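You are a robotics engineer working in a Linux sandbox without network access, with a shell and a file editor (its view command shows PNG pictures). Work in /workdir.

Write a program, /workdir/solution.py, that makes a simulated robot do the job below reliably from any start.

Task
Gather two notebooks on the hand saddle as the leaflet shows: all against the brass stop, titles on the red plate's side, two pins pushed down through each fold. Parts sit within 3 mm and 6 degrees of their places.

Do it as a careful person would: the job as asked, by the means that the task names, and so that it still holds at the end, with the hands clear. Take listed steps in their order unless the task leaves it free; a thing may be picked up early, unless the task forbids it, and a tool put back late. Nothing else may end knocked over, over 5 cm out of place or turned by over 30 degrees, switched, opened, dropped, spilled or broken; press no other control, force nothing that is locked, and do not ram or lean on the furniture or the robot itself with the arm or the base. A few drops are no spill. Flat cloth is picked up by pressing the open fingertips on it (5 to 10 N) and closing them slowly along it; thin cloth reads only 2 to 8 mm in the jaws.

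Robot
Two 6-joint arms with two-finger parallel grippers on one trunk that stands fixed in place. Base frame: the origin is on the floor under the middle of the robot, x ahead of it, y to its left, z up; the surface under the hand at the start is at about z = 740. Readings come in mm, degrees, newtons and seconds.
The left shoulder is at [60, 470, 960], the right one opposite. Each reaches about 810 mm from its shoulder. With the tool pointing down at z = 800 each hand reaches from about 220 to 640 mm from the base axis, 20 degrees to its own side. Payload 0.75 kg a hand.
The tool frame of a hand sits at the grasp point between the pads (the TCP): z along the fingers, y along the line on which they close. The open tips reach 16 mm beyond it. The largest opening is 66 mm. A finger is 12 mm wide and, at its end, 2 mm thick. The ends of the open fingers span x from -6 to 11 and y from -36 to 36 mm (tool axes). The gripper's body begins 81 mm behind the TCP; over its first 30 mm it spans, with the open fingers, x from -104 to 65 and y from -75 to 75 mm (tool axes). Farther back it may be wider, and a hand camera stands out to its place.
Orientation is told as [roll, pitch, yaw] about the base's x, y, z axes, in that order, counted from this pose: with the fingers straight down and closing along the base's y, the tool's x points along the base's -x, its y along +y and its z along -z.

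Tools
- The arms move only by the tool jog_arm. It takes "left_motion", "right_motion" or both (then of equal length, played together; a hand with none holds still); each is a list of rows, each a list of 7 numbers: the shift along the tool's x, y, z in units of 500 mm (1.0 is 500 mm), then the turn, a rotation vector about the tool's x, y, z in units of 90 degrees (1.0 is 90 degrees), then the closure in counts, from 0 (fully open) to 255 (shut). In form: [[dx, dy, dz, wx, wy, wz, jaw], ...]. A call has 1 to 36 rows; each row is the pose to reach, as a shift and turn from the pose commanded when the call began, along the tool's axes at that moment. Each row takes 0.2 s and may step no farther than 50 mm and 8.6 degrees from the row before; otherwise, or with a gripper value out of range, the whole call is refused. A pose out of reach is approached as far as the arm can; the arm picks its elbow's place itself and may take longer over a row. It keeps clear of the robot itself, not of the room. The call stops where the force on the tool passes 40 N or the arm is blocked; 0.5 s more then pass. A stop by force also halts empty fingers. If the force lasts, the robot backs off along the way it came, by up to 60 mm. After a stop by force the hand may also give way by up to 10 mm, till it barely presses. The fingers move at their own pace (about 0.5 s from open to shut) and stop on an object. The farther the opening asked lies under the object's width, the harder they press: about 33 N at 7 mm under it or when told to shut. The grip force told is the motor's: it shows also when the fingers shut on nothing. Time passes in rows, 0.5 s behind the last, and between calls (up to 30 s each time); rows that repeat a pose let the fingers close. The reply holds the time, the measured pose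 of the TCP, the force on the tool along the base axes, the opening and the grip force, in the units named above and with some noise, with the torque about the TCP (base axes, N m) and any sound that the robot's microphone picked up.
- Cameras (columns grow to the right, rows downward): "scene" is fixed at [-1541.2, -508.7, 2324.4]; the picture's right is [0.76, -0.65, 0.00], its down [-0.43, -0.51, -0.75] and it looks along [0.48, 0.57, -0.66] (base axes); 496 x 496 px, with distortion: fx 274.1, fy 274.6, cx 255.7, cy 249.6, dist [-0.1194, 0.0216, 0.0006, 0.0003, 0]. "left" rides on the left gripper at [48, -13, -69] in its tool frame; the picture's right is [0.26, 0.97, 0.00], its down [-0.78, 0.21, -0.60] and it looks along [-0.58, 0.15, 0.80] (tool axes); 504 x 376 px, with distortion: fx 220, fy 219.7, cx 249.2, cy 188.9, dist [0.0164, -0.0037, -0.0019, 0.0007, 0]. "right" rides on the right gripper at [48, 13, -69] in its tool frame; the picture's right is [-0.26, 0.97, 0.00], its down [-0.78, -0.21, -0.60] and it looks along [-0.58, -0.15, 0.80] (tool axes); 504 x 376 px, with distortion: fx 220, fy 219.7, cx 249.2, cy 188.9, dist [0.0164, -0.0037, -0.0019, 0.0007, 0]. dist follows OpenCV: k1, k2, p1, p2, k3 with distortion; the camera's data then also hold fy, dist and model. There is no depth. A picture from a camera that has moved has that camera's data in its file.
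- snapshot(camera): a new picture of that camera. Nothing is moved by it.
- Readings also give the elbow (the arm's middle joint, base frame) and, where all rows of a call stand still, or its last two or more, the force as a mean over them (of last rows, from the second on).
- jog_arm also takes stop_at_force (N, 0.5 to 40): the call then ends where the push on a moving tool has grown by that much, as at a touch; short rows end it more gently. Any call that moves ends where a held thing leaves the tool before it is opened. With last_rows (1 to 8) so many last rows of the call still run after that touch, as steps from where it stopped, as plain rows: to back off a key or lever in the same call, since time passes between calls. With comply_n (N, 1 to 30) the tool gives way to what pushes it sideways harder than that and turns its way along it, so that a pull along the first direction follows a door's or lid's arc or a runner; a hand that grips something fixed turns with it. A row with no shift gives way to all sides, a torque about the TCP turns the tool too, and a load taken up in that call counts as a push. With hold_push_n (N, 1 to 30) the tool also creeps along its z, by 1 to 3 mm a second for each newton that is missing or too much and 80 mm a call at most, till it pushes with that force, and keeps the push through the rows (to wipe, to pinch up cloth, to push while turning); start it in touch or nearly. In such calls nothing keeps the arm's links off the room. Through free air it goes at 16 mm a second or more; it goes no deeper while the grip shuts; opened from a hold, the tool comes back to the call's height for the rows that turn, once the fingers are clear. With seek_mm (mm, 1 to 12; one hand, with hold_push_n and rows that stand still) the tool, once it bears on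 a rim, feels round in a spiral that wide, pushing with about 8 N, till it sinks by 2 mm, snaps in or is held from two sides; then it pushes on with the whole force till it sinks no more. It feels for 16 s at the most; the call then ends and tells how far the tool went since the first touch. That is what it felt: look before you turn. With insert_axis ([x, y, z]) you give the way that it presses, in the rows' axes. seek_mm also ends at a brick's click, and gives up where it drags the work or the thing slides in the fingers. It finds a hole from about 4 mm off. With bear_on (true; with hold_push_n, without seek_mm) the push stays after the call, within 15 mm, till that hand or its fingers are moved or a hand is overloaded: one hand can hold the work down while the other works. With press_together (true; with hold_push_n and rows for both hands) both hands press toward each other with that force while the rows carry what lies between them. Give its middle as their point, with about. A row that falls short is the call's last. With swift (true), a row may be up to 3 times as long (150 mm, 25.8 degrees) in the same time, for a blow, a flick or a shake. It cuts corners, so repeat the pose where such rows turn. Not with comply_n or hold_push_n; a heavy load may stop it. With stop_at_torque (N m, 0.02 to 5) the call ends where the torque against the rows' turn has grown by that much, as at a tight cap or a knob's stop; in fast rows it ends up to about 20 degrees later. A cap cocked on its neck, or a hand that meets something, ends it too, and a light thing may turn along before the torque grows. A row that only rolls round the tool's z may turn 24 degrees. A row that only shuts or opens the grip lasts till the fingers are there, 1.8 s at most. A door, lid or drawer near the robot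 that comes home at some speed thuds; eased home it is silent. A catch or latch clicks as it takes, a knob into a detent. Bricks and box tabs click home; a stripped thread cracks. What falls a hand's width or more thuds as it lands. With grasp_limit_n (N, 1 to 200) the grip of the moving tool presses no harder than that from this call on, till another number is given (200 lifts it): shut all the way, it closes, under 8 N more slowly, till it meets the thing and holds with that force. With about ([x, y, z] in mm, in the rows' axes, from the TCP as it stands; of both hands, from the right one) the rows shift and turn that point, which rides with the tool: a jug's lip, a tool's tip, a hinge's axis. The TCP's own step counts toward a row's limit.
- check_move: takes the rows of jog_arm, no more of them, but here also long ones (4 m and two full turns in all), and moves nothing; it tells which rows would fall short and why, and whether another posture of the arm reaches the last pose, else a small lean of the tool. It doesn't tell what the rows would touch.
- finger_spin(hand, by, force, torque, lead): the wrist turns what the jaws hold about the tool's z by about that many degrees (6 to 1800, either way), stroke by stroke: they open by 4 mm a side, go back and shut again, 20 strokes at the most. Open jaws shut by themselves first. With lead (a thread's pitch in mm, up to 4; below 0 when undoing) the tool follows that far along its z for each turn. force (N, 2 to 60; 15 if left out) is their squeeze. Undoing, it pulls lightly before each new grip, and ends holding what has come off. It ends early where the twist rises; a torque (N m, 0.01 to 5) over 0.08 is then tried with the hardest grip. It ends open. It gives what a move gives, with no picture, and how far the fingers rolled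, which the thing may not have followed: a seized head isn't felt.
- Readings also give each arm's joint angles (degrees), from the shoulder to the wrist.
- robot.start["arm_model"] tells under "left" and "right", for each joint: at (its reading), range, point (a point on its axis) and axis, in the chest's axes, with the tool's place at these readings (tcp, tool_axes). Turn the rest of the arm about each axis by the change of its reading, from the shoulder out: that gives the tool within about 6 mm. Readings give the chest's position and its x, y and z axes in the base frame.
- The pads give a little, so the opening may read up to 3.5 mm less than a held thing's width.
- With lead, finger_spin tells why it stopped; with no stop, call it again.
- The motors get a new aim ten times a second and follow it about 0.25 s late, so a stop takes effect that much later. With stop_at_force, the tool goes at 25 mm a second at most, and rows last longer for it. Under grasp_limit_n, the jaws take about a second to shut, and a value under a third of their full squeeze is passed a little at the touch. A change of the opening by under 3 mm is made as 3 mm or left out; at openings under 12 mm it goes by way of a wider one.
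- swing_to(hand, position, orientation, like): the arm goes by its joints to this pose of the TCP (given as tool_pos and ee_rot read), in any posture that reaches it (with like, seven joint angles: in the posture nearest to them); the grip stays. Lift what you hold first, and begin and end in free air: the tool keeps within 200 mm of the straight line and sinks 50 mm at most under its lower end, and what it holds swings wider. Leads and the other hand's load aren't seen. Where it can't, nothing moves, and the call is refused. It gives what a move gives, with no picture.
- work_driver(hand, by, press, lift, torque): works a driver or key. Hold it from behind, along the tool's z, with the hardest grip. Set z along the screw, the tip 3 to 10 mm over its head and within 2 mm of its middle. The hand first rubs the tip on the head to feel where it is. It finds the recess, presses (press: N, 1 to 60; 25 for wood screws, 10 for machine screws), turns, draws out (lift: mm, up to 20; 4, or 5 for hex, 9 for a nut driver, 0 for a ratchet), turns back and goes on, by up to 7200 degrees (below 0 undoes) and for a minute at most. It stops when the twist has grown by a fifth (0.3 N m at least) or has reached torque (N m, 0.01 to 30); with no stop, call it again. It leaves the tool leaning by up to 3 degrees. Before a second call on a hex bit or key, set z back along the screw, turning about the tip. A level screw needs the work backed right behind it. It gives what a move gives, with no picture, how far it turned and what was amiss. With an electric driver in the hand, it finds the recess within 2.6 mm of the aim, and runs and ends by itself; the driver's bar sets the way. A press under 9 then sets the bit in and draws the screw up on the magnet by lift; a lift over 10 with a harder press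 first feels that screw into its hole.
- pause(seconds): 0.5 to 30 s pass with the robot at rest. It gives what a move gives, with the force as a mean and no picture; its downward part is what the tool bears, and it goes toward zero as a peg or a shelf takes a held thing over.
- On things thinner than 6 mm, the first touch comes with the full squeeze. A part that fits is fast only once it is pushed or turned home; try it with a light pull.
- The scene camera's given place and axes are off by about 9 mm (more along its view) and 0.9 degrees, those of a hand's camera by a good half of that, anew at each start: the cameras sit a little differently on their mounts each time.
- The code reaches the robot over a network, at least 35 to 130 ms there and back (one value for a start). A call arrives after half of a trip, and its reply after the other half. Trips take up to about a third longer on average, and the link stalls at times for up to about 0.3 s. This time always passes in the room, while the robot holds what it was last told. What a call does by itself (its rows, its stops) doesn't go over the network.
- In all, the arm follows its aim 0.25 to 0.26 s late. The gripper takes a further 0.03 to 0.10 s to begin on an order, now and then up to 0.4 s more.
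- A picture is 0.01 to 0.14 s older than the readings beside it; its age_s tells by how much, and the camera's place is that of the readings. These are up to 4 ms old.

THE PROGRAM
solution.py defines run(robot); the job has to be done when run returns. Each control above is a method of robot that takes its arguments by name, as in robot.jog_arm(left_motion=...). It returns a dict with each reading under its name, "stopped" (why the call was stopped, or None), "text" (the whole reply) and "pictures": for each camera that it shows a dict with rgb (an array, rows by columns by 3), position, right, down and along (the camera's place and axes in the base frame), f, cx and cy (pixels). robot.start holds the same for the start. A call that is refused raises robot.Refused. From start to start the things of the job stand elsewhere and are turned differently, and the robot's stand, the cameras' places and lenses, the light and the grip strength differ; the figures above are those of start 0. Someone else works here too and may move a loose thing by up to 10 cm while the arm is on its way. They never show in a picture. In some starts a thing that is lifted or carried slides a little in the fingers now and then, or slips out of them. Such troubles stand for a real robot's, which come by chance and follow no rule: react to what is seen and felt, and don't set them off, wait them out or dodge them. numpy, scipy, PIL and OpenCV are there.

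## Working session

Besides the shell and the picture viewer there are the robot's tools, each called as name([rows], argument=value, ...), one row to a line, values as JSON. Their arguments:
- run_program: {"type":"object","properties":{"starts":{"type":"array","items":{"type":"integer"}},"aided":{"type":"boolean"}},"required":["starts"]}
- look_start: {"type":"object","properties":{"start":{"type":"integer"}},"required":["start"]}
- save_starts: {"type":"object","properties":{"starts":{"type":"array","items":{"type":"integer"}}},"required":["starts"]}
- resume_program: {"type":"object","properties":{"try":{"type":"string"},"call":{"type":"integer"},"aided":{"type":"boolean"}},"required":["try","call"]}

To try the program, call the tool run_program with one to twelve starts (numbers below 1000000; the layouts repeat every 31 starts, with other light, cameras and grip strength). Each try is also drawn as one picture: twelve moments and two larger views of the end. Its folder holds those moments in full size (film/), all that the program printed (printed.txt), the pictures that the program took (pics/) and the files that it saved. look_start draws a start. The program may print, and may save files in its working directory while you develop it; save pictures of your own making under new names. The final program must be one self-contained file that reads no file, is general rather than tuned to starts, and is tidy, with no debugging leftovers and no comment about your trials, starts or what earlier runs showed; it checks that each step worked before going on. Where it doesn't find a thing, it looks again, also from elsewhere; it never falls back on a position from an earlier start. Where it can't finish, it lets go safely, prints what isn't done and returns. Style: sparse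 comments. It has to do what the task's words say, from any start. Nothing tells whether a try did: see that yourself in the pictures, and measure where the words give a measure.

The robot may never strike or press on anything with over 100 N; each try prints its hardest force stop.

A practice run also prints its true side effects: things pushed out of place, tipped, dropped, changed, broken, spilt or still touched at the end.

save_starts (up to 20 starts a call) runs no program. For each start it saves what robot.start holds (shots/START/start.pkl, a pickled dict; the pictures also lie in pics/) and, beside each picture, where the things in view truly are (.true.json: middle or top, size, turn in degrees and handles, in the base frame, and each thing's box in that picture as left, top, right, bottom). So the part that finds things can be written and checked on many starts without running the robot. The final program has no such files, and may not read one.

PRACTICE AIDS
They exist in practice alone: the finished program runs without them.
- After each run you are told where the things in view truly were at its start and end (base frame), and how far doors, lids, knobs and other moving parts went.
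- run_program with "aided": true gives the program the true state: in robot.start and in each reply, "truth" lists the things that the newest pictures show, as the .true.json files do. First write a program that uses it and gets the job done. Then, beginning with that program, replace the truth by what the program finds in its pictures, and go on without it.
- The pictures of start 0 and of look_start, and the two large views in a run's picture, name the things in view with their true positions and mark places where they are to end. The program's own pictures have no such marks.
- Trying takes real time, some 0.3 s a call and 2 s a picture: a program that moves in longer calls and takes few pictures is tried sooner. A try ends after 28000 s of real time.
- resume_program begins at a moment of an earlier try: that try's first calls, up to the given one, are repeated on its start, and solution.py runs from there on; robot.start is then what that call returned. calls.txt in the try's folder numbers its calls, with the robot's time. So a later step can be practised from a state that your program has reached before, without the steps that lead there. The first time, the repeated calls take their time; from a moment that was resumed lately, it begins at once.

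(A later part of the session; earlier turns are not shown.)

```bash
cd /workdir && wc -l src/*.py && grep -n "failures" src/*.py && cat src/e_job.py
```

```text
   297 src/a_geom.py
   707 src/b_vision.py
   313 src/c_motion.py
   260 src/d_plan.py
   681 src/e_job.py
  2258 total
src/d_plan.py:117:            for failed in (grasp for user, grasp in self.fold.failures if user == hand):

# ---------------------------------------------------------------- the job

LAYERS = (("white", "white"), ("yellow", "yellow"), ("blue", "blue"), ("teal", "purple"))
STOCK = ([("board", "wood"), ("saddle", "steel")] + [("section", colour) for pair in LAYERS[:3] for colour in pair]
         + [("cover", colour) for colour in LAYERS[3]] + [("pin", "red")] * 4)
FOLD_CENTRE = STOP_HALF + FOLD_LENGTH / 2
HOLES = [half * (FOLD_CENTRE + out) for out in (-FOLD_HOLE, FOLD_HOLE) for half in (1, -1)]
FULL_GRIP, FOLD_GRIP, DRAG_GRIP, SPINE = 200, 4, 6, 4.1
PLATE = grid((-146, -48), (-56, -40), (12.6, 14))
SURE, LIKELY = 1.15, 0.9

# Doubts about a pose: three turns, then three shifts.
LOOSE = {"board": (0.03, 0.03, 3, 10, 10, 0.1), "saddle": (0.05, 0.05, 2, 4, 4, 0.1), "pin": (2, 2, 0, 3, 3, 1),
         "section": (3, 2, 2, 3, 3, 2), "cover": (3, 2, 2, 3, 3, 2)}
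ASTRIDE, JOLT = (0.2, 0.1, 0.1, 2.5, 0.15, 0.1), (0.1, 0.1, 0.4, 1.2, 1.2, 0.3)
FOLD_SLIDE, PIN_SLIDE = (1.2, 1.2, 0.3, 1, 0.1, 0.4), (0.7, 0.7, 0, 0.2, 0.2, 0.3)


def outlooks(hand, variant):
    g, (dx, dy, yaw) = SIDE[hand], ((0, 0, 0), (-30, -45, -35), (15, 40, 30))[variant % 3]
    return [within_reach(hand, pointing((x + dx, (y + dy) * g, z), (turned + yaw) * g, lean), 585)
            for x, y, z, turned, lean in ((330, 300, 1090, 5, -10), (480, 330, 1080, 5, -15),
                                          (400, 330, 1080, -70, -10), (370, 90, 1050, -10, 0))]


def parking(hand):
    return pointing((300, 430 * SIDE[hand], 1080), -72 * SIDE[hand], -10)


class Job:
    def __init__(self, robot):
        self.robot, self.scene = robot, Scene(STOCK)
        self.arms = {hand: Arm(robot, self.scene, hand) for hand in HANDS}
        self.board, self.saddle, *self.parts = self.scene.things
        self.stacks, self.pins, self.holes = {-1: [], 1: []}, [], list(HOLES)
        self.rounds, self.levels, self.plan, self.pin_lean = 0, dict.fromkeys(HANDS, 0.0), NO_PLAN, None
        self.mishaps = []

    @property
    def begun(self):
        return self.plan is not NO_PLAN

    @property
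    def done(self):
        return self.stacks[-1] + self.stacks[1] + self.pins

    def loose(self, colour=None):
        busy = self.done + [arm.held for arm in self.arms.values()]
        return [t for t in self.parts if t not in busy and colour in (None, t.colour)]

    def on_saddle(self, thing):
        return inv(self.scene.frame(self.saddle)) @ self.scene.frame(thing)

    def other(self, arm):
        return self.arms[HANDS[arm.hand == "left"]]

    def look(self, arm, thing=None, spread=None, others=()):
        expect(arm.holds or not arm.held, f"the {arm.held} slipped out")
        view = arm.snap()
        self.scene.observe(view, [thing])
        note(*odd(self, thing))
        if thing:
            self.scene.track(view, thing, spread, others)
        return view

    def confirm(self, thing, least, trouble):
        """Checks the fit of a thing; less is asked each time that a new search has led back to the same doubt."""
        expect(thing.support > least - 0.08 * self.mishaps.count(trouble), trouble)

    def park(self, arm):
        if np.linalg.norm(arm.tool[:3, 3] - parking(arm.hand)[:3, 3]) > 60:
            arm.travel(parking(arm.hand), 1.2)

    def take_over(self, hand):
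        self.park(self.other(self.arms[hand]))
        return self.arms[hand]

    # ------------------------------------------------------------ finding

    def look_round(self):
        scene, views = self.scene, []
        for arm in (arm for arm in self.arms.values() if not arm.held):
            own = []
            if arm.opening < OPEN - 2:
                arm.grip(OPEN)
            for m in outlooks(arm.hand, self.rounds):
                arm.swing(m)
                own.append(arm.snap())
            arm.swing(parking(arm.hand))
            if arm.hand not in scene.mounts:
                scene.mounts[arm.hand] = fit_mount(own, arm.nominal_mount)
                for view in own:
                    view.mask_fingers(scene.mounts[arm.hand])
            views += own
        self.rounds += 1
        return views

    def assign(self, things, found):
        """Gives the best of the found poses to the things that were nearest to them."""
        found = [item for item in distinct(found, 18 if things[0].kind == "pin" else 38) if item[0] > LIKELY][:len(things)]
        ways = np.array([np.linalg.norm(t.local[:3, 3] - m[:3, 3]) ** 0.5 for t in things for _, m in found])
        for thing in things:
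            thing.score = 0.0
        for i, j in zip(*linear_sum_assignment(ways.reshape(len(things), -1))):
            thing, (things[i].score, m) = things[i], found[j]
            agreement = m[:3, 0] @ thing.local[:3, 0]
            thing.facing *= abs(agreement) > 0.7
            self.scene.put(thing, m @ turn(2, 180 * (agreement < 0)), LOOSE[thing.kind])

    def locate(self, views):
        """Finds the saddle and all loose things anew."""
        scene, doubt = self.scene, self.scene.cov.copy()
        for view in views:
            scene.observe(view, scene.things[1:])
        for view in views:
            scene.aim(view)
        scene.cov, centre = doubt, self.board.local[:2, 3]
        tops = ("steel", *(colour for half, stack in self.stacks.items() if self.begun
                           for layer in LAYERS[max(len(stack) - 1, 0):len(stack) + 1] for colour in [layer[half > 0]]))
        found = search(views, "saddle", tops, centre, 1)
        if self.saddle.score:
            found.append(refine(views, template("saddle", tops), self.saddle.local, 4, False))
        self.assign([self.saddle], found)
        saddle, bare = scene.frame(self.saddle), [scene.masked(view, self.done) for view in views]
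        for kind, colour in dict.fromkeys((t.kind, t.colour) for t in self.loose()):
            things = self.loose(colour)
            found = search(bare, kind, colour, centre, len(things), BOARD_Z + PIN_LENGTH * (kind == "pin"))
            found += [refine(views, template(kind, colour), saddle @ place, 5, True) for place in self.next_places(colour)]
            self.assign(things, found)
        self.sort_pins(bare)
        for view in views:
            scene.observe(view, [t for t in self.parts if not t.score])
        for thing in [t for t in self.loose() if t.kind == "cover"] + ([] if self.done else [self.saddle]):
            for view in views:
                scene.aim(view)
                scene.judge_facing(view, thing)
            if thing.facing < 0:
                scene.turn_round(thing)

    def sort_pins(self, views):
        """Tells the pins that stand in their blocks from those that have strayed, and looks for these."""
        scene, pins = self.scene, self.loose("red")
        for pin in pins:
            pin.stray = pin.score < LIKELY + 0.1
            pin.block = pin.block if pin.stray else pin.local
        strays = [pin for pin in pins if pin.stray]
        if strays and self.pin_lean is not None:
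            views = [scene.masked(view, [pin for pin in pins if not pin.stray]) for view in views]
            for view in views:
                view.blank([apply(inv(view.camera) @ scene.frame(self.saddle), PLATE)], 3)
            self.assign(strays, stray_heads(views, self.board.local[:2, 3], len(strays)))

    def next_places(self, colour):
        """Where on the saddle a fold of this colour may have landed: astride, or with one end on the stop."""
        return [shift(half * x, 0, z) @ turn(1, half * pitch) for half, stack in self.stacks.items()
                if len(stack) < len(LAYERS) and LAYERS[len(stack)][half > 0] == colour
                for x, z, pitch in [(FOLD_CENTRE + gap, SEAT_HEIGHTS[len(stack)], 0) for gap in (3, 25, 50)]
                + [(50, 62 + 2 * len(stack), 16 - 1.6 * len(stack))]]

    def survey(self):
        """Looks over the board, and from further places while anything is in doubt."""
        scene, views, first = self.scene, [], not self.rounds
        wanted = [self.saddle] + ([] if any(arm.held for arm in self.arms.values()) else self.loose())
        for _ in range(3):
            views += self.look_round()
            now = dict(scene.readings)
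            if first:
                scene.reset()
                scene.put(self.board, find_board(scene, views), LOOSE["board"])
            self.locate(views)
            scene.readings.update(now)
            note("survey", [round(t.facing, 1) for t in scene.things if t.kind in ("saddle", "cover")], [round(t.score, 1) for t in scene.things[1:]])
            if all(t.score > SURE and (t.facing > 0.8 or t.kind in ("section", "pin")) for t in wanted):
                break
        if not self.saddle.score:
            raise Impasse("the saddle is not to be seen")

    def confirm_saddle(self, arm):
        """Judges by the last picture or, where that leaves a doubt, by one of the parked hand."""
        def verdict():
            samples = sum(t.samples for t in things)
            note("saddle", samples, round(sum(t.samples * t.support for t in things) / max(samples, 1), 2))
            return np.sign(sum(t.samples * (t.support - 0.5) for t in things)) * (samples >= 30)

        things = [self.saddle] + [stack[-1] for stack in self.stacks.values() if stack and stack[-1].tracked]
        first = verdict()
        if first <= 0:
            self.look(self.other(arm))
            expect((verdict() or first) >= 0, "the saddle is not where it was")

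    # ------------------------------------------------------------ folds

    def seat(self, fold, half):
        """The fold's place in the saddle's frame; a section may face either way."""
        turned = fold.kind == "section" and self.on_saddle(fold)[0, 0] < 0
        return shift(half * FOLD_CENTRE, 0, SEAT_HEIGHTS[len(self.stacks[half])]) @ turn(2, 180 * turned)

    def gap(self, fold, half):
        return half * self.on_saddle(fold)[0, 3] - FOLD_CENTRE

    def goals(self, fold, half):
        """Where to let go with a leaf grasp, whose finger needs the end to overhang, and with a spine grasp.

        For the sake of reach the fold may be rolled; a rolled leaf is let go from higher up.
        """
        def goal(gap, roll, pivot, rise, flip):
            return seat @ shift(half * gap, 0, pivot + rise) @ turn(0, roll) @ turn(2, flip) @ shift(z=-pivot)

        seat = self.scene.frame(self.saddle) @ shift(*self.seat(fold, half)[:3, 3])
        flips = (0,) if fold.kind == "cover" else (0, 180)
        return ([(extra + (roll / 10) ** 2, goal(gap, roll, 25, 7 + 1.5 * abs(roll), flip))
                 for gap, extra in ((32, 0), (48, 1.5)) for roll in range(-32, 33, 8) for flip in flips],
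                [(AIRBORNE + extra + (roll / 6) ** 2, goal(gap, roll, FOLD_HEIGHT, 0, flip))
                 for gap, extra in ((3, 0), (24, 1), (42, 2)) for roll in range(-18, 19, 6) for flip in flips])

    def sight(self, arm, fold, scale=1.0, others=(), least=0.55):
        view = self.look(arm, fold, scale * np.array(ASTRIDE if fold.parent else (1, 1, 1, 2, 2, 1)), others)
        check("pick", self, fold)
        self.confirm(fold, least, f"the {fold} is not where it was")
        if fold.kind == "cover":
            self.scene.judge_facing(view, fold)
            note("facing", round(fold.facing, 1))
            expect(fold.facing > 0, f"the {fold} faces the other way")

    def approach(self, arm, fold, plan):
        """Brings the open fingers to both sides of the ridge or of a leaf."""
        arm.open_to(plan.grasps.opening)
        arm.travel(self.scene.frame(fold) @ backed(plan, 65))
        for distance, speed in ((27, 0.4), (0, 0.3)):
            self.sight(arm, fold)
            expect(arm.go(self.scene.frame(fold) @ backed(plan, distance), speed), f"the way to the {fold} is blocked")

    def pinch(self, arm, fold, grasp):
        """Closes lightly on the very spine, as the slanted leaves squeeze out of a grip. The opening tells the depth."""
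        for attempt in range(12):
            self.sight(arm, fold, 0.5)
            spine, level = self.scene.frame(fold) @ grasp, self.levels[arm.hand]
            arm.trim(raised(spine, level), tolerance=(1.5, 1.5, 0.5))
            arm.grip(0, FOLD_GRIP)
            height = (apply(arm.tool, TIP) - apply(spine, TIP))[2]
            depth = max((arm.opening - SPINE) / (2 * SLOPE), -3)
            note("pinch", round(level, 1), f"{height:.1f}:{arm.opening}")
            if SPINE - 0.55 - 0.05 * attempt < arm.opening < SPINE + 0.5 + 0.04 * attempt:
                return
            better = 0.6 * (height + depth - level)
            self.levels[arm.hand] = np.clip(level + (better if arm.opening > SPINE else min(better, 0)), -6, 6)
            arm.grip(16)
        raise Trouble(f"the fingers find no hold on the {fold}")

    def lift_by_leaf(self, arm, fold, grasp):
        self.sight(arm, fold, least=0.4)
        arm.trim(self.scene.frame(fold) @ grasp, tolerance=(1.2, 1.2, 2.5))
        arm.grip(0, FULL_GRIP)
        note("leaf", arm.opening)
        self.take(arm, fold, arm.tool, apply(grasp, TIP), (1.5, 1, 1.5, 1, 0.5, 1))
        arm.go(raised(arm.tool, 8), 0.15)

    def lift_by_spine(self, arm, fold, grasp):
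        """Takes a fold up; its spine swivels to lie flat between the fingers."""
        for _ in range(5):
            self.pinch(arm, fold, grasp)
            closed = arm.tool
            arm.go(raised(closed, 8), 0.1)
            note("lifted", arm.opening)
            if arm.opening > SPINE - 1:
                point = (apply(grasp, TIP)[0], 0, FOLD_HEIGHT - PINCH_DEPTH)
                self.take(arm, fold, closed, point, (3, 2, 2, 1.5, 0.5, 1.5))
                swivel = Rotation.from_rotvec(0.8 * np.cross((0, 1, 0), fold.local[1, :3]) * np.sign(fold.local[1, 1]))
                fold.local = fold.local @ shift(*point) @ pose(swivel.as_matrix()) @ inv(shift(*point))
                return
            if arm.opening > 1.6:
                arm.go(closed, 0.1, free=False)
            arm.grip(16)
        raise Trouble(f"the {fold} does not stay in the fingers")

    def take(self, arm, thing, tool, point, spread):
        """Notes that the fingers, at this pose, have centred a point of the thing between them."""
        thing.origin = self.scene.frame(thing)
        local = inv(tool) @ thing.origin
        local[1, 3] -= apply(local, point)[1]
        self.scene.put(thing, local, spread, arm.hand)
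        arm.held, arm.width = thing, arm.opening

    def release(self, arm, place, parent=None):
        thing, arm.held = arm.held, None
        self.scene.put(thing, place, np.zeros(6), parent)
        arm.grip(PIN_OPENING if thing.kind == "pin" else self.plan.grasps.opening)

    def watch_fold(self, arm, fold):
        self.look(arm, fold, FOLD_SLIDE)
< truncated lines 300-401 >
....hand, round(plan.cost, 1), direct, "LEAF" if plan.grasps is LEAVES else "SPINE", describe(plan.grasp), plan.hand and untwist(inv(self.scene.frame(self.saddle)) @ plan.goal))
        expect(plan.hand, f"the {fold} cannot be reached")
        arm, self.plan = self.take_over(plan.hand), plan
        self.approach(arm, fold, plan)
        (self.lift_by_leaf if plan.grasps is LEAVES else self.lift_by_spine)(arm, fold, plan.grasp)
        way = plan.grasps is PINCHES and not direct and Planner(self.scene, fold).glide(fold.origin, plan)
        note("glide", bool(way)) if plan.grasps is PINCHES else 0
        if way:
            return self.set_down(arm, plan.goal, way)
        arm.go(raised(arm.tool, 40), 0.6)
        self.watch_fold(arm, fold)
        if direct:
            self.hang(arm, fold, half, plan)
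        else:
            self.set_down(arm, plan.goal)

    def gather(self, fold, half):
        """Brings a fold nearer to its place; tells whether it is there."""
        expect(fold.score, f"the {fold} is not to be seen standing")
        off, gap = untwist(inv(self.seat(fold, half)) @ self.on_saddle(fold)), self.gap(fold, half)
        astride = np.abs(off[:3]).max() < 4 and np.abs(off[4:]).max() < 3.5 and -3 < gap < 70
        if not astride:
            self.carry(fold, half)
        elif (gap < 1.5 and fold.parent is self.saddle) or self.slide(fold, half):
            self.scene.put(fold, shift(half * 0.6) @ self.seat(fold, half), (0, 0, 0, 0.7, 0, 0), self.saddle)
            return True

    # ------------------------------------------------------------ pins

    def inspect(self, pin):
        """Finds out from close by how a stray pin lies."""
        scene, head, views = self.scene, apply(self.scene.frame(pin), (0, 0, -PIN_HEAD / 2)), []
        arm = self.take_over(min(HANDS, key=lambda hand: np.linalg.norm(head - shoulder(hand))))
        arm.open_to(OPEN)
        for _ in range(2):
            taken = [unit(view.camera[:3, 3] - head) for view in views]
            post = viewpoint(scene, arm.hand, head, lambda d: 6 * (1 - d[:, 2]) + sum(60 * np.maximum(d @ t - 0.75, 0) for t in taken),
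                             150, scene.solids([pin]))
            expect(post is not None, "a fallen pin cannot be looked at")
            arm.travel(post)
            views.append(self.look(arm))
        for view in views:
            scene.aim(view)
        before, results = scene.state(), []
        for top, m in pin_poses(views, head):
            scene.restore(before)
            scene.put(pin, m, (3, 3, 0, 1.5, 1.5, 1.5))
            for view in views:
                scene.fit(view, [pin])
                top += pin.support
            results.append((top, scene.state()))
        top, state = max(results, key=lambda result: result[0])
        scene.restore(state)
        note("inspect", [round(r[0], 1) for r in results], scene.frame(pin)[:3, 3], scene.frame(pin)[:3, 2] * 10)
        check("stray", self, pin)
        expect(top > 2.5, "a fallen pin is not to be made out")

    def pick_pin(self, arm, pin, take):
        scene = self.scene
        grasp = inv(pin_frame(scene, pin)) @ take

        def tool(height):
            return raised(pin_frame(scene, pin) @ grasp, height)

        scene.put(pin, pin_frame(scene, pin), (3, 3, 0, 3, 3, 2 if pin.stray else 0.7))
        arm.open_to(PIN_OPENING)
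        arm.travel(tool(60))
        for height, spread in ((28, 1), (0, 1), (None, 0.5)):
            self.look(arm, pin, (spread, spread, 0, spread, spread, spread if pin.stray else 0.1))
            check("pick", self, pin)
            self.confirm(pin, 0.55, "a pin is not where it was")
            if height is not None:
                expect(arm.go(tool(height), 0.4), "the way to a pin is blocked")
        arm.trim(tool(-1.5 * pin.stray), tolerance=(0.8, 0.8, 1 if pin.stray else 2))
        arm.grip(0, FULL_GRIP)
        note("grip", arm.opening)
        expect(8 < arm.opening < 27, "the fingers missed a pin")
        self.take(arm, pin, arm.tool, (0, 0, -PIN_GRIP_DEPTH), (3, 3, 0, 1, 1, 1))
        self.draw(arm, pin)

    def draw(self, arm, pin):
        """Lifts a pin out of its block, without forcing one that jams."""
        start = arm.tool
        for _ in range(5):
            if arm.go(raised(start, 40), 0.2, stop_at_force=22) or arm.tool[2, 3] > start[2, 3] + 28:
                self.look(arm, pin, PIN_SLIDE)
                check("held", self, pin)
                return
        arm.go(start, 0.1, free=False)
        self.release(arm, pin.origin)
        arm.go(raised(start, 50), 0.4)
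        raise Trouble("a pin sticks in its block")

    def insert(self, arm, x, push):
        scene, pin, helper, notches = self.scene, arm.held, self.other(arm), [0.7 * np.sign(x)]

        def hole():
            return apply(scene.frame(self.saddle), (x, 0, HOLE_Z))

        def tool(height, aim=(0, 0)):
            """Holds the pin upright with its tip this far along the way that it will sink."""
            held, way = push @ pin.local, arm.sink_axes(hole())[2]
            upright = Rotation.from_rotvec(np.cross(held[:3, 2], (0, 0, 1))).as_matrix() @ held[:3, :3]
            arc = max(height + 2, 0) * way * (1, 1, 0) / way[2]
            aside = scene.frame(self.saddle)[:3, :2] @ aim
            return pose(upright, hole() + aside + arc + (0, 0, PIN_LENGTH + height)) @ inv(pin.local)

        def point():
            return apply(pin.local, (0, 0, -PIN_LENGTH))

        def watch(scale=1.0):
            """The tip's offset from the hole, in the saddle's axes, and whether the shaft is seen to pass outside."""
            views = [self.look(viewer, pin, scale * share * np.array(PIN_SLIDE)) for viewer, share in viewers]
            off = apply(self.on_saddle(pin), (0, 0, -PIN_LENGTH)) - (x, 0, HOLE_Z)
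            notches.append(scene.notch(views[-1], x) if off[2] > 3 else None)
            note("tip", f"{pin.support:.2f}/{pin.samples}", off, arm.force[2], notches[-1], truerr(self, pin))
            return off, off[2] < -6 and any(scene.shaft_outside(view, x, -off[2] - 1) for view in views)

        def descend(aim):
            """Takes the tip down by stages for as long as it stays inside; tells where it got to."""
            arm.sink(apply(arm.tool, point())[2] - hole()[2] + 12)
            for least, leeway, heights in ((6, 2.9, [-23]), (14.5, 3.4, [-32, -46])):
                off, outside = watch(least / 6)
                if outside or -off[2] < least or abs(off[1]) > leeway or abs(off[0]) > 4.5:
                    return False, off
                for height in heights:
                    arm.go(tool(height, aim * (height > -30) / 2), 0.1, free=False)
            for height in (-50, -54, None):
                off, outside = watch(2)
                astray = outside or abs(off[1]) > 4.5 or (pin.support < 0.5 and pin.samples > 8)
                if astray or off[2] < -40 or not height:
                    return not astray and off[2] < -30, off
                arm.go(tool(height), 0.1, free=False)

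        arm.travel(tool(30))
        scene.loosen(self.saddle, JOLT)
        self.look(arm, pin, np.multiply(PIN_SLIDE, 2))
        self.confirm_saddle(arm)
        own = unit(((push @ scene.mounts[arm.hand])[:3, 3] - hole()) * (1, 1, 0))

        def wish(ways):
            """Best is a low view across the own camera's, yet not right along the ridge."""
            beside = 4 * np.exp(-(ways @ scene.frame(self.saddle)[:3, 1] / 0.22) ** 2)
            return beside + 2 / np.maximum(1 - (unit(ways[:, :2]) @ own[:2]) ** 2, 0.01) + (np.maximum(ways[:, 2] - 0.5, 0) / 0.25) ** 2

        post = viewpoint(scene, helper.hand, hole() + (0, 0, 12), wish, 150, arm_solids(arm.hand, tool(0)) + arm_solids(arm.hand, tool(-42)))
        viewers = [(arm, 1)] if post is None else [(helper, 1), (arm, 0.5)]
        if post is not None:
            helper.open_to(OPEN)
            helper.travel(post)
            note("post", apply(inv(scene.frame(self.saddle)), (post @ scene.mounts[helper.hand])[:3, 3]) - (x, 0, HOLE_Z), "own", own @ scene.frame(self.saddle)[:3, :3] * 10)
            self.look(helper, pin, PIN_SLIDE)
        aim, aside, detours = np.zeros(2), 0.0, np.sign(x) * np.array([0.15, 1.0, -0.6, 1.8])
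        for attempt in range(9):
            expect(attempt < 8, "a pin does not find its hole")
            arm.go(tool(9, aim), 0.2)
            for number in range(8):
                height = watch(4 if attempt and not number else 1)[0][2]
                aim = np.array([0.7 * np.mean([n for n in notches if n is not None][-2:]) + detours[0], aside])
                miss = apply(tool(height, aim), point()) - apply(arm.tool, point())
                if np.linalg.norm(miss) < 0.8 and 1.5 < height < 13:
                    break
                arm.trim(tool(7, aim), point(), (0.55, 0.55, 4.5), 8, arm.sink_axes(hole()))
            down, off = descend(aim)
            if down:
                break
            note("MISS", aim)
            # A pin that has got into the cover's hole was held up by a lower fold.
            detours = np.roll(detours, -int(off[2] < -2.5 and abs(off[1]) < 2))
            aside = np.clip(0.7 * aside - off[1] / 5, -1.2, 1.2)
        self.release(arm, shift(x, 0, PIN_SEAT_Z), self.saddle)
        arm.go(raised(arm.tool, 35), 0.4)
        self.look(arm, pin, (1, 1, 0, 0.7, 0.7, 1.5))
        check("done", self, pin)
        arm.go(raised(arm.tool, 30), 0.6)
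        expect(pin.support > 0.55 and np.linalg.norm(pin.local[:3, 3] - (x, 0, PIN_SEAT_Z)) < 4, "a pin is not down in its hole")
        return pin

    def fasten(self):
        """Sets a pin into the first open hole; a stray pin goes first, into the hole that suits it."""
        scene = self.scene
        seats = {x: scene.frame(self.saddle) @ shift(x, 0, PIN_SEAT_Z) for x in self.holes}
        arm = next((arm for arm in self.arms.values() if arm.held), None)
        if arm:
            push = best_pin_grasp(scene, arm.hand, arm.held, seats[self.holes[0]], self.pin_lean, 50, 12)[1]
            expect(push is not None, "a hole cannot be reached")
        else:
            pins = [t for t in self.loose("red") if t.score]
            expect(pins, "no pin is to be seen")
            strays = [t for t in pins if t.stray][:1]
            for pin in strays:
                self.inspect(pin)
                for x, seat in seats.items():
                    if np.linalg.norm(scene.frame(pin)[:3, 3] - seat[:3, 3]) < 3:
                        return self.pinned(pin, x)
            plans = {x: plan_pin(scene, strays or pins, seats[x]) for x in (self.holes if strays else self.holes[:1])}
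            self.holes.sort(key=lambda x: plans[x][0] if x in plans else np.inf)
            cost, hand, pin, lean, take, push = plans[self.holes[0]]
            note("pin plan", self.holes[0], hand, round(cost, 1), hand and describe(inv(scene.frame(self.saddle)) @ push))
            expect(hand, "a pin or its hole cannot be reached")
            arm, self.pin_lean = self.take_over(hand), lean
            self.pick_pin(arm, pin, take)
        return self.pinned(self.insert(arm, self.holes[0], push), self.holes[0])

    def pinned(self, pin, x):
        self.scene.put(pin, shift(x, 0, PIN_SEAT_Z), (1, 1, 0, 0.5, 0.5, 0.5), self.saddle)
        self.pins.append(pin)
        self.holes = [other for other in HOLES if other in self.holes and other != x]
        return True

    # ------------------------------------------------------------ the whole

    def free_hands(self, keep=()):
        """Puts back what the hands still hold, but for the kinds to keep, and parks them."""
        for arm in sorted(self.arms.values(), key=lambda arm: bool(arm.held)):
            if arm.held and not arm.holds:
                self.release(arm, self.scene.frame(arm.held))
            elif arm.held and arm.held.kind not in keep:
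                self.set_down(arm, arm.held.origin)
            elif not arm.held and arm.opening < PIN_OPENING - 2:
                arm.grip(PIN_OPENING)
            self.park(arm)
        for thing in self.loose():
            if thing.parent:
                self.scene.put(thing, self.scene.frame(thing), LOOSE[thing.kind])

    def persist(self, step, *arguments):
        """Repeats a step till it is done; after a mishap everything is looked for again."""
        mishaps = self.mishaps = []
        for _ in range(12):
            try:
                if mishaps and mishaps[-1]:
                    self.free_hands(keep=("pin",))
                    self.survey()
                    mishaps.append(None)
                if step(*arguments):
                    return
            except (Trouble, self.robot.Refused) as trouble:
                note("TROUBLE", trouble)
                mishaps.append(str(trouble))
                if mishaps.count(mishaps[-1]) > 3:
                    break
        raise Impasse(next((trouble for trouble in mishaps[::-1] if trouble), "a fold does not come up to the stop"))

    def stack(self, fold, half):
        self.persist(self.gather, fold, half)
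        self.stacks[half].append(fold)

    def review(self, half):
        """Makes sure that the top fold of this half has not been knocked away from the stop."""
        fold = self.stacks[half].pop()
        self.scene.put(fold, shift(half * 2) @ self.seat(fold, half), ASTRIDE, self.saddle)
        self.stack(fold, half)

    def effort(self, folds, half):
        plans = [self.route(fold, side) for fold, side in zip(folds, (half, -half))]
        return sum(plan.cost + 3 * (not direct) for plan, direct in plans)

    def work(self):
        self.arms["right"].swing(parking("right"))
        self.survey()
        self.assemble()

    def assemble(self):
        left_half = 1 if self.scene.frame(self.saddle)[1, 0] > 0 else -1
        for layer, colours in enumerate(LAYERS):
            for half in (half for half in (left_half, -left_half)[::1 if layer % 2 else -1] if len(self.stacks[half]) == layer):
                folds = sorted(self.loose(colours[half > 0]), key=lambda t: -t.local[1, 3] * half * left_half)
                if len(folds) == 2 and self.effort(folds, half) > 22:
                    folds = min(folds, folds[::-1], key=lambda order: self.effort(order, half))
                self.stack(folds[0], half)
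                if self.stacks[-half] and (self.mishaps or not layer):
                    self.review(-half)
        while self.holes:
            self.persist(self.fasten)


def run(robot):
    job = Job(robot)
    try:
        job.work()
    except Exception as reason:
        note(traceback.format_exc()) if not isinstance(reason, Impasse) else 0
        print(f"Not done, as {reason}. Still to place:", ", ".join(str(t) for t in job.parts if t not in job.done))
    for _ in range(3):
        try:
            return job.free_hands()
        except (Trouble, robot.Refused) as reason:
            print(f"The hands are not clear yet, as {reason}.")
```

```bash
cd /workdir && sed -n 296,405p src/e_job.py
```

```text
        saddle = self.scene.frame(self.saddle)
        planned, slant = inv(saddle) @ plan.goal, (inv(saddle) @ plan.tool)[:3, :3]
        wide, top = abs(planned[0, 3]) - FOLD_CENTRE, apply(planned, (0, 0, FOLD_HEIGHT))
        hover = self.seat(fold, half)[2, 3] + HOVER - planned[2, 3]

        def tool(gap, height):
            rot = slant @ fold.local[:3, :3]
            rot = Rotation.from_rotvec(np.cross(rot[:, 0], planned[:3, 0])).as_matrix() @ rot
            ridge = pose(rot, top + (half * (gap - wide), 0, height))
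            return self.scene.frame(self.saddle) @ ridge @ shift(z=-FOLD_HEIGHT) @ inv(fold.local)

        arm.travel(tool(max(wide, 22), hover))
        self.watch_fold(arm, fold)
        self.confirm_saddle(arm)
        arm.go(tool(max(wide, 14), hover / 2), 0.5)
        self.watch_fold(arm, fold)
        steps = ((wide, 16), (wide, 1)) if wide > 10 else ((5, 22), (-1, 14), (-1.5, 1))
        for number, (gap, height) in enumerate(steps):
            if arm.holds and number:
                self.look(arm, fold, FOLD_SLIDE)
                check("held", self, fold)
            if arm.holds:
                arm.go(tool(gap, height), 0.25, free=False)
        self.release(arm, shift(half * np.clip(self.gap(fold, half), 0.5, 60)) @ self.seat(fold, half), self.saddle)
        self.leave(arm, fold, half)

    def draw_back(self, arm):
        """The way out of the last grasp on a fold."""
        out = arm.tool @ shift(z=-35 * (self.plan.grasps is LEAVES))
        return line(arm.tool, out) + line(out, raised(out, 50))[1:]

    def leave(self, arm, fold, half):
        """Rises from a fold on the saddle and looks where it has come to rest."""
        self.scene.loosen(self.saddle, (0, 0, 0.2, 1.2, 0.5, 0))
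        for lower in self.stacks[half]:
            lower.tracked = False
        way = self.draw_back(arm)
        inward = pose(pos=-half * 35 * (self.plan.grasps is not LEAVES) * self.scene.frame(self.saddle)[:3, 0]) @ way[-1]
        arm.follow(way + line(way[-1], inward)[1:], 0.5)
        self.look(arm, fold, ASTRIDE)
        check("left", self, fold)
        self.confirm(fold, 0.55, f"the {fold} did not settle on the saddle")

    def slide(self, fold, half):
        """Takes a fold on the saddle lightly by its ridge and draws it up to the stop; tells whether it is there."""
        scene, seat = self.scene, self.seat(fold, half)
        plan = Planner(scene, fold).carry(scene.frame(fold), [(0, scene.frame(self.saddle) @ seat)], DRAGS, WORST)
        note("slide plan", fold, plan.hand, round(plan.cost, 1), describe(plan.grasp))
        expect(plan.hand, f"the {fold} cannot be reached")
        arm = self.take_over(plan.hand)

        def tool(height=0.0):
            return scene.frame(self.saddle) @ shift(half * self.gap(fold, half), 0, height) @ seat @ plan.grasp

        arm.open_to(DRAGS.opening)
        arm.travel(tool(45))
        self.sight(arm, fold)
        for attempt in range(6):
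            gap = self.gap(fold, half)
            if gap < min(0.8 + 0.5 * attempt, 2.2) or attempt == 5:
                return gap < 2.2
            expect(arm.go(tool(), 0.3), f"the way to the {fold} is blocked")
            self.sight(arm, fold)
            arm.trim(tool(), tolerance=(1.5, 1.5, 2.5))
            arm.grip(0, DRAG_GRIP + 1.5 * attempt)
            note("drag", arm.opening, apply(inv(scene.frame(fold)) @ arm.tool, TIP))
            gap = max(self.gap(fold, half), 0)
            arm.go(shift(*-half * (gap + 6) * scene.frame(self.saddle)[:3, 0]) @ arm.tool, 0.15, free=False)
            note("drag", arm.opening, apply(inv(scene.frame(fold)) @ arm.tool, TIP), round(gap, 1), arm.force, arm.q)
            arm.grip(DRAGS.opening)
            scene.put(fold, shift(half * 0.3) @ seat, (0, 0, 0, 1.5, 0, 0), self.saddle)
            arm.go(tool(45), 0.4)
            self.sight(arm, fold, others=half * seat[0, 0] * np.arange(gap, 0, -8))
            note("pushed", f"gap {self.gap(fold, half):.1f}")

    def set_down(self, arm, place, way=None):
        thing = arm.held
        if way:
            expect(arm.follow(line(arm.tool, way[0]) + way[1:], 0.4), f"the {thing} was stopped on its way")
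        else:
            arm.travel(raised(place @ inv(thing.local), 30))
        self.look(arm, thing, FOLD_SLIDE)
        arm.go(raised(place @ inv(thing.local), 1), 0.2, free=False)
        self.release(arm, place)
        arm.follow(line(arm.tool, raised(arm.tool, 60)) if thing.kind == "pin" else self.draw_back(arm), 0.5)
        self.look(arm, thing, (1, 1, 3, 4, 4, 1))
        check("set", self, thing)

    def route(self, fold, half):
        """The best plan for a fold, and whether it leads straight to the saddle or to a better place on the board."""
        planner, start, goals = Planner(self.scene, fold), self.scene.frame(fold), self.goals(fold, half)
        direct = planner.direct(start, goals)
        relay = planner.relay(start, goals, min(direct.cost - 1.5, WORST)) if direct.cost > 5 else NO_PLAN
        return (relay, False) if relay.hand else (direct, True)

    def carry(self, fold, half):
        plan, direct = self.route(fold, half)
        note("plan", fold, half, plan.hand, round(plan.cost, 1), direct, "LEAF" if plan.grasps is LEAVES else "SPINE", describe(plan.grasp), plan.hand and untwist(inv(self.scene.frame(self.saddle)) @ plan.goal))
        expect(plan.hand, f"the {fold} cannot be reached")
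        arm, self.plan = self.take_over(plan.hand), plan
        self.approach(arm, fold, plan)
        (self.lift_by_leaf if plan.grasps is LEAVES else self.lift_by_spine)(arm, fold, plan.grasp)
        way = plan.grasps is PINCHES and not direct and Planner(self.scene, fold).glide(fold.origin, plan)
        note("glide", bool(way)) if plan.grasps is PINCHES else 0
        if way:
            return self.set_down(arm, plan.goal, way)
        arm.go(raised(arm.tool, 40), 0.6)
        self.watch_fold(arm, fold)
        if direct:
            self.hang(arm, fold, half, plan)
```

```bash
cd /workdir && cat src/d_plan.py
```

```text
# ---------------------------------------------------------------- choosing grasps

PINCH_DEPTH, DRAG_DEPTH, FOLD_OPENING, LEAF_OPENING = 3.0, 9.0, 36.0, 12.0
HOVER, GLIDE, WORST = 108.0, 16.0, 55.0
AIRBORNE = 14.0  # the cost of carrying a fold high up by its spine, from where it may drop
BOARD_PLACES = grid(np.arange(-360, 361, 30), np.arange(-120, 121, 10), np.arange(0, 360, 22.5))
NEARBY = grid(np.arange(-48, 49, 12), np.arange(-48, 49, 12), np.arange(-105, 106, 15))
Grasps = namedtuple("Grasps", "takes holds costs opening risk")
Plan = namedtuple("Plan", "cost hand grasps grasp goal tool")
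NO_PLAN = Plan(np.inf, None, None, None, None, None)


def strain(hand, tools, margin=0):
    """How awkward each tool pose is; infinite where the arm cannot take it."""
    q, reach = joints(hand, tools), stretch(hand, tools) + margin
    room = np.minimum(q - JOINT_LOW, JOINT_HIGH - q).min(-1)
    cost = (np.maximum(reach - 575, 0) / 16) ** 2 + (np.maximum(reach - STEADY_REACH, 0) / 3) ** 2
    cost += (np.maximum(20 - room, 0) / 10) ** 2 + (np.maximum(32 - q[..., 4], 0) / 12) ** 2
    return np.where((reach < REACH) & (room > 6), cost, np.inf)


def spine_poses(rows, depth, share=1):
    """Tool poses in a fold's frame. The fingers lean along the ridge, so that one corner of each meets the spine."""
    return np.array([shift(offset, 0, FOLD_HEIGHT - depth) @ turn(0, across * share) @ turn(1, along * way)
                     @ turn(2, 90 - 90 * side) @ DOWN @ shift(*-TIP + (4.9 * side * way, 0, 0))
                     for along, across, offset, way, side in rows])


def spine_grasps():
    """Poses in which a fold is taken by the middle of its spine and then held, and what speaks against each."""
    rows = grid(np.arange(20, 61, 5), np.arange(-12, 13, 4), (-5, 0, 5), (1, -1), (1, -1))
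    costs = (((rows[:, :3] - (28, 0, 0)) / (22, 5, 3)) ** 2).sum(1) + 2
    return Grasps(spine_poses(rows, PINCH_DEPTH), spine_poses(rows, PINCH_DEPTH, 0), costs, FOLD_OPENING, 1.2)


def ridge_grasps():
    """Grasps for drawing a fold along the saddle, which bears it; they may lie deeper and off its middle."""
    rows = grid(np.arange(12, 61, 8), np.arange(-24, 25, 6), np.arange(-54, 55, 18), (1, -1), (1, -1))
    poses = spine_poses(rows, DRAG_DEPTH)
    return Grasps(poses, poses, (((rows[:, :3] - (20, 0, 0)) / (25, 9, 45)) ** 2).sum(1), FOLD_OPENING, 0.0)


def leaf_grasps():
    """Grasps on both faces of one leaf, at an end of the fold; one finger reaches under the leaf."""
    takes, costs, fingers = [], [], finger_points(LEAF_OPENING, 25)
    for end, leaf, side, lean, depth, overlap in grid((1, -1), (1, -1), (1, -1), (25, 32, 40, 50, 60, 70), (40, 50, 60, 70), (5, 9)):
        ridge = shift(z=FOLD_HEIGHT - 1.5)
        take = (ridge @ turn(0, 20 * leaf) @ shift(end * (FOLD_LENGTH / 2 - overlap), 0, -depth) @ turn(1, end * lean)
                @ turn(2, 90 - 90 * side * end) @ DOWN @ shift(*-TIP - (4.9 * side, 0, 0)))
        beyond = Obstacles([(ridge @ turn(0, -20 * leaf), hull(grid((-70, 70), (-0.6, 0.6), (-90, 1.5))))])
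        if beyond.distance(apply(take, fingers)) > 2.5:
            takes.append(take)
            costs.append(((lean - 42) / 24) ** 2 + ((depth - 58) / 25) ** 2 + (9 - overlap) / 3 + (1 - side) / 2)
    return Grasps(np.array(takes), np.array(takes), np.array(costs), LEAF_OPENING, 0.3)


LEAVES, PINCHES, DRAGS = leaf_grasps(), spine_grasps(), ridge_grasps()


def backed(plan, distance):
    """The plan's grasp, drawn back along the way by which the fingers come."""
    return plan.grasp @ shift(z=-distance) if plan.grasps is LEAVES else raised(plan.grasp, distance)


def clearance(hand, tool, opening, obstacles, others):
    """Least room round the hand: the body to everything, the fingers to all but what they work on."""
    body = np.r_[apply(tool, BODY), arm_points(hand, tool)]
    return min(obstacles.distance(body) - 4, others.distance(apply(tool, finger_points(opening))))


def crowding(room):
    return np.inf if room < 5 else (max(18 - room, 0) / 7) ** 2


def cheapest(plans):
    return min(plans, key=lambda plan: plan.cost, default=NO_PLAN)


def toil(hand, grasps, starts, goals):
    """The cost of carrying a fold between these tool poses."""
    turned = np.abs(joints(hand, goals) - joints(hand, starts)).max(-1)
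    return grasps.risk * (np.linalg.norm((goals - starts)[..., :3, 3], axis=-1) + turned) / 110


class Planner:
    """Chooses hand and grasp for carrying one fold. A goal is a pair of a cost and the fold's pose."""

    def __init__(self, scene, fold):
        saddle = scene.things[1]
        self.scene, self.fold, self.stop = scene, fold, scene.frame(saddle)[:3, 3]
        self.all, self.own = Obstacles(scene.solids([fold])), Obstacles([(np.eye(4), fold.shape.hulls[0])])
        self.upright = Obstacles([solid for solid in scene.solids([fold, scene.things[0]]) if solid[1] is not TABLE])
        self.beside = Obstacles([solid for solid in scene.solids([fold] + [t for t in scene.things if t.parent is saddle])
                                 if solid[1] is not saddle.shape.hulls[1]])

    def crowding(self, hand, grasps, place, grasp):
        room = clearance(hand, place @ grasp, grasps.opening, self.all, self.all if grasps is LEAVES else self.beside)
        return crowding(room) + crowding(self.own.distance(apply(grasp, BODY)) + 2)

    def strain(self, hand, grasps, place):
        """The cost of each grasp at a place. On the saddle only the outer end is free."""
        cost = strain(hand, place @ grasps.holds)
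        if place[2, 3] < BOARD_Z + 20:
            return cost
        stop = apply(inv(place), self.stop)[0]
        cost += grasps.risk * np.minimum(strain(hand, raised(place, BOARD_Z + 50 + HOVER - place[2, 3]) @ grasps.holds), 4)
        if grasps is LEAVES:
            return np.where(grasps.holds[:, 0, 3] * stop > 0, np.inf, cost)
        return cost + 1.2 * (grasps.holds[:, 0, 0] * stop < 0)

    def carry(self, start, goals, grasps, bound):
        options = []
        for hand in HANDS:
            takes = start @ grasps.takes
            pick = grasps.costs + strain(hand, takes)
            for failed in (grasp for user, grasp in self.fold.failures if user == hand):
                pick += 3 * np.exp(-(((grasps.takes - failed) * (1.5, 1.5, 1.5, 0.02)) ** 2).sum((1, 2)))
            for extra, goal in goals if pick.min() < bound else ():
                costs = pick + extra + self.strain(hand, grasps, goal) + toil(hand, grasps, takes, goal @ grasps.holds)
                options += [(costs[k], hand, k, goal) for k in np.flatnonzero(costs < bound)]
        best, picks = NO_PLAN._replace(cost=bound), {}
        for cost, hand, k, goal in sorted(options, key=lambda option: option[0])[:2500]:
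            if cost >= best.cost:
                break
            if (hand, k) not in picks:
                picks[hand, k] = self.crowding(hand, grasps, start, grasps.takes[k])
            if cost + picks[hand, k] < best.cost:
                cost += picks[hand, k] + self.crowding(hand, grasps, goal, grasps.holds[k])
                best = cheapest([best, Plan(cost, hand, grasps, grasps.takes[k], goal, goal @ grasps.holds[k])])
        return best if best.hand else NO_PLAN

    def direct(self, start, goals, bound=WORST):
        """The better of a leaf grasp and a spine grasp, each with its own list of goals."""
        leaf = self.carry(start, goals[0], LEAVES, bound)
        return cheapest([leaf, self.carry(start, goals[1], PINCHES, min(bound, leaf.cost))])

    def free(self, way, points):
        rooms = [self.upright.distance(apply(m, points)) for m in way]
        return min(rooms) > min(rooms[0] - 1, 5)

    def glide(self, start, plan):
        """The tool's straight way to a place on the board with the fold just above it, unless something is in it."""
        way, grasp = [raised(m, GLIDE) for m in line(start, plan.goal)], inv(plan.goal) @ plan.tool
        tools = [within_reach(plan.hand, m @ blend(plan.grasp, grasp, t)) for m, t in zip(way, np.linspace(0, 1, len(way)))]
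        q = joints(plan.hand, np.array(tools))
        smooth = np.abs(np.diff(q, axis=0)).max() < 20 and ((q > JOINT_LOW) & (q < JOINT_HIGH)).all()
        return tools if smooth and self.free(way, FOLD_RIM) and self.free(tools, BODY) else None

    def guess(self, places, goals, kinds, spine=0.0):
        """Rough costs of carrying between each of the places and the goals."""
        guesses = np.full(len(places), np.inf)
        ends = [[self.beside.distance(apply(place, grid([end], (-12, 12), (60, 90)))) for place in places] for end in (-105, 105)]
        tight = (np.maximum(22 - np.array(ends), 0) / 9) ** 2
        for (grasps, options), hand in itertools.product(zip(kinds, goals), HANDS):
            table = np.array([extra + grasps.costs + self.strain(hand, grasps, goal) for extra, goal in options])
            for k in np.argsort(table.min(0))[:160]:
                goal = options[table[:, k].argmin()][1]
                cost = table[:, k].min()
                cost += self.crowding(hand, grasps, goal, grasps.holds[k]) if cost < WORST else 0
                if cost < WORST:
                    tools = places @ grasps.holds[k]
                    cost += strain(hand, tools) + toil(hand, grasps, goal @ grasps.holds[k], tools)
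                    guesses = np.minimum(guesses, cost + (tight[int(grasps.holds[k, 0, 3] > 0)] if grasps is LEAVES else spine))
        return guesses

    def relay(self, start, goals, bound=WORST):
        """The way to a free place on the board from which the fold can reach a goal; the cost is that of both ways."""
        board = self.scene.frame(self.scene.things[0])
        here = inv(board) @ start
        places = np.array([standing(*row, 0) for row in np.r_[BOARD_PLACES, NEARBY + (*here[:2, 3], heading(here))]])
        feet = places[:, :2] @ grid((-42, 42), (-32, 32), [0], [1]).T
        places = board @ places[(np.abs(feet).max(2) < (416, 156)).all(1)]
        rooms = np.array([self.upright.distance(apply(place, FOLD_RIM)) for place in places])
        places, rooms = places[rooms > 7], rooms[rooms > 7]
        near = (np.linalg.norm((places - start)[:, :3, 3], axis=1) < 170) & (places[:, :3, 0] @ start[:3, 0] > -0.5)
        near[near] = [self.free([blend(start, place, t) for t in np.arange(0, 1, 0.2)], FOLD_RIM) for place in places[near]]
        guesses = (self.guess(places, [[(0, start)]] * 2, (LEAVES, PINCHES._replace(holds=PINCHES.takes)), AIRBORNE * ~near)
                   + self.guess(places, goals, (LEAVES, PINCHES)) + (np.maximum(30 - rooms, 0) / 14) ** 2)
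        best = NO_PLAN._replace(cost=bound)
        for _ in range(24):
            if guesses.min(initial=np.inf) >= best.cost:
                break
            place = places[guesses.argmin()]
            guesses[(np.linalg.norm((places - place)[:, :3, 3], axis=1) < 25) & (places[:, :3, 0] @ place[:3, 0] > 0.97)] = np.inf
            first = self.direct(start, [[(0, place)]] * 2, best.cost)
            if first.grasps is PINCHES and not self.glide(start, first):
                first = self.direct(start, ([(0, place)], [(AIRBORNE, place)]), best.cost)
            if first.hand:
                best = cheapest([best, first._replace(cost=first.cost + self.direct(place, goals, best.cost - first.cost).cost)])
        return best if best.hand else NO_PLAN


PIN_OPENING = 30.0
PIN_GRIP_DEPTH = 12.0
PUSH_MARGIN = 24.0  # reach kept in hand for setting a pin upright


def pin_grasp(azimuth, lean):
    """Tool pose in a pin's frame; the wrist leans toward the azimuth, the camera below it."""
    return shift(z=-PIN_GRIP_DEPTH) @ turn(2, azimuth + 180) @ DOWN @ turn(1, -lean) @ shift(*-TIP)


PIN_LEANS, AZIMUTHS = np.arange(10, 86, 5), np.arange(0, 360, 10)
PIN_GRASPS = np.array([[pin_grasp(azimuth, lean) for azimuth in AZIMUTHS] for lean in PIN_LEANS])


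def best_pin_grasp(scene, hand, pin, place, row, rise, margin):
    """Cost and tool pose for holding a pin at this place, and up to rise above it, with one of the leans."""
    tools, rest = place @ PIN_GRASPS[row], Obstacles(scene.solids([pin]))
    beside = Obstacles(scene.solids([pin] + [t for t in scene.things if t.kind in FOLDS and t.parent]))
    costs = np.maximum(strain(hand, tools, margin), strain(hand, raised(tools, rise), margin))
    costs = costs + stretch(hand, tools) / 60 - min(stretch(hand, tools)) / 60
    best = (np.inf, None)
    for k in np.argsort(costs):
        if costs[k] >= best[0]:
            break
        room = clearance(hand, raised(tools[k], 3 * (place[2, 2] < 0.5)), PIN_OPENING, rest, beside) + 3
        best = min(best, (costs[k] + crowding(room), tools[k]), key=lambda option: option[0])
    return best


def pin_frame(scene, pin):
    """A pin's pose; one that stands in its block counts as upright."""
    return scene.frame(pin) if pin.stray else shift(*scene.frame(pin)[:3, 3])


def plan_pin(scene, pins, seat):
    """The cheapest cost, hand, pin, lean and tool poses for taking it and for pushing it into the seat."""
    best = (np.inf, None, None, None, None, None)
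    for hand in HANDS:
        for row, lean in enumerate(PIN_LEANS):
            cost, push = best_pin_grasp(scene, hand, None, seat, row, 50, PUSH_MARGIN)
            cost += ((lean - 20) / 20) ** 2
            for pin in pins if cost < best[0] else ():
                more, take = best_pin_grasp(scene, hand, pin, pin_frame(scene, pin), row, 25, 0)
                if cost + more < best[0]:
                    best = (cost + more, hand, pin, row, take, push)
    return best


def viewpoint(scene, hand, target, wish, distance, solids=()):
    """A free tool pose whose camera sees the target, from about the direction that wish rates lowest."""
    rows = grid(np.arange(0, 360, 15), (12, 24, 38, 52, 66, 80, 89), (0.85, 1, 1.25, 1.6, 2), np.arange(0, 360, 30))
    aim = Rotation.from_euler("ZYZ", np.c_[rows[:, 0], 270 - rows[:, 1], rows[:, 3]], degrees=True).as_matrix()
    toward = -aim[:, :, 2]
    cameras = np.tile(np.eye(4), (len(rows), 1, 1))
    cameras[:, :3, :3], cameras[:, :3, 3] = aim @ turn(0, -10)[:3, :3], target + toward * rows[:, 2:3] * distance
    tools = cameras @ inv(scene.mounts[hand])
    costs = wish(toward) + strain(hand, tools) + (np.log(rows[:, 2]) / 0.25) ** 2
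    costs += np.linalg.norm(joints(hand, tools) - scene.readings[hand], axis=1) / 120 + 1.5 * (tools[:, 2, 2] > -0.35)
    obstacles = Obstacles(scene.solids() + list(solids))
    screens, points = Obstacles(list(solids)) if solids else None, np.r_[BODY, finger_points(OPEN)]
    for k in np.argsort(costs)[:min(np.isfinite(costs).sum(), 1500)]:
        if obstacles.distance(np.r_[apply(tools[k], points), arm_points(hand, tools[k])]) < 32:
            continue
        if screens and screens.distance(np.linspace(cameras[k, :3, 3], target, 15)[:-2]) < 6:
            continue
        return tools[k]
    return None
```

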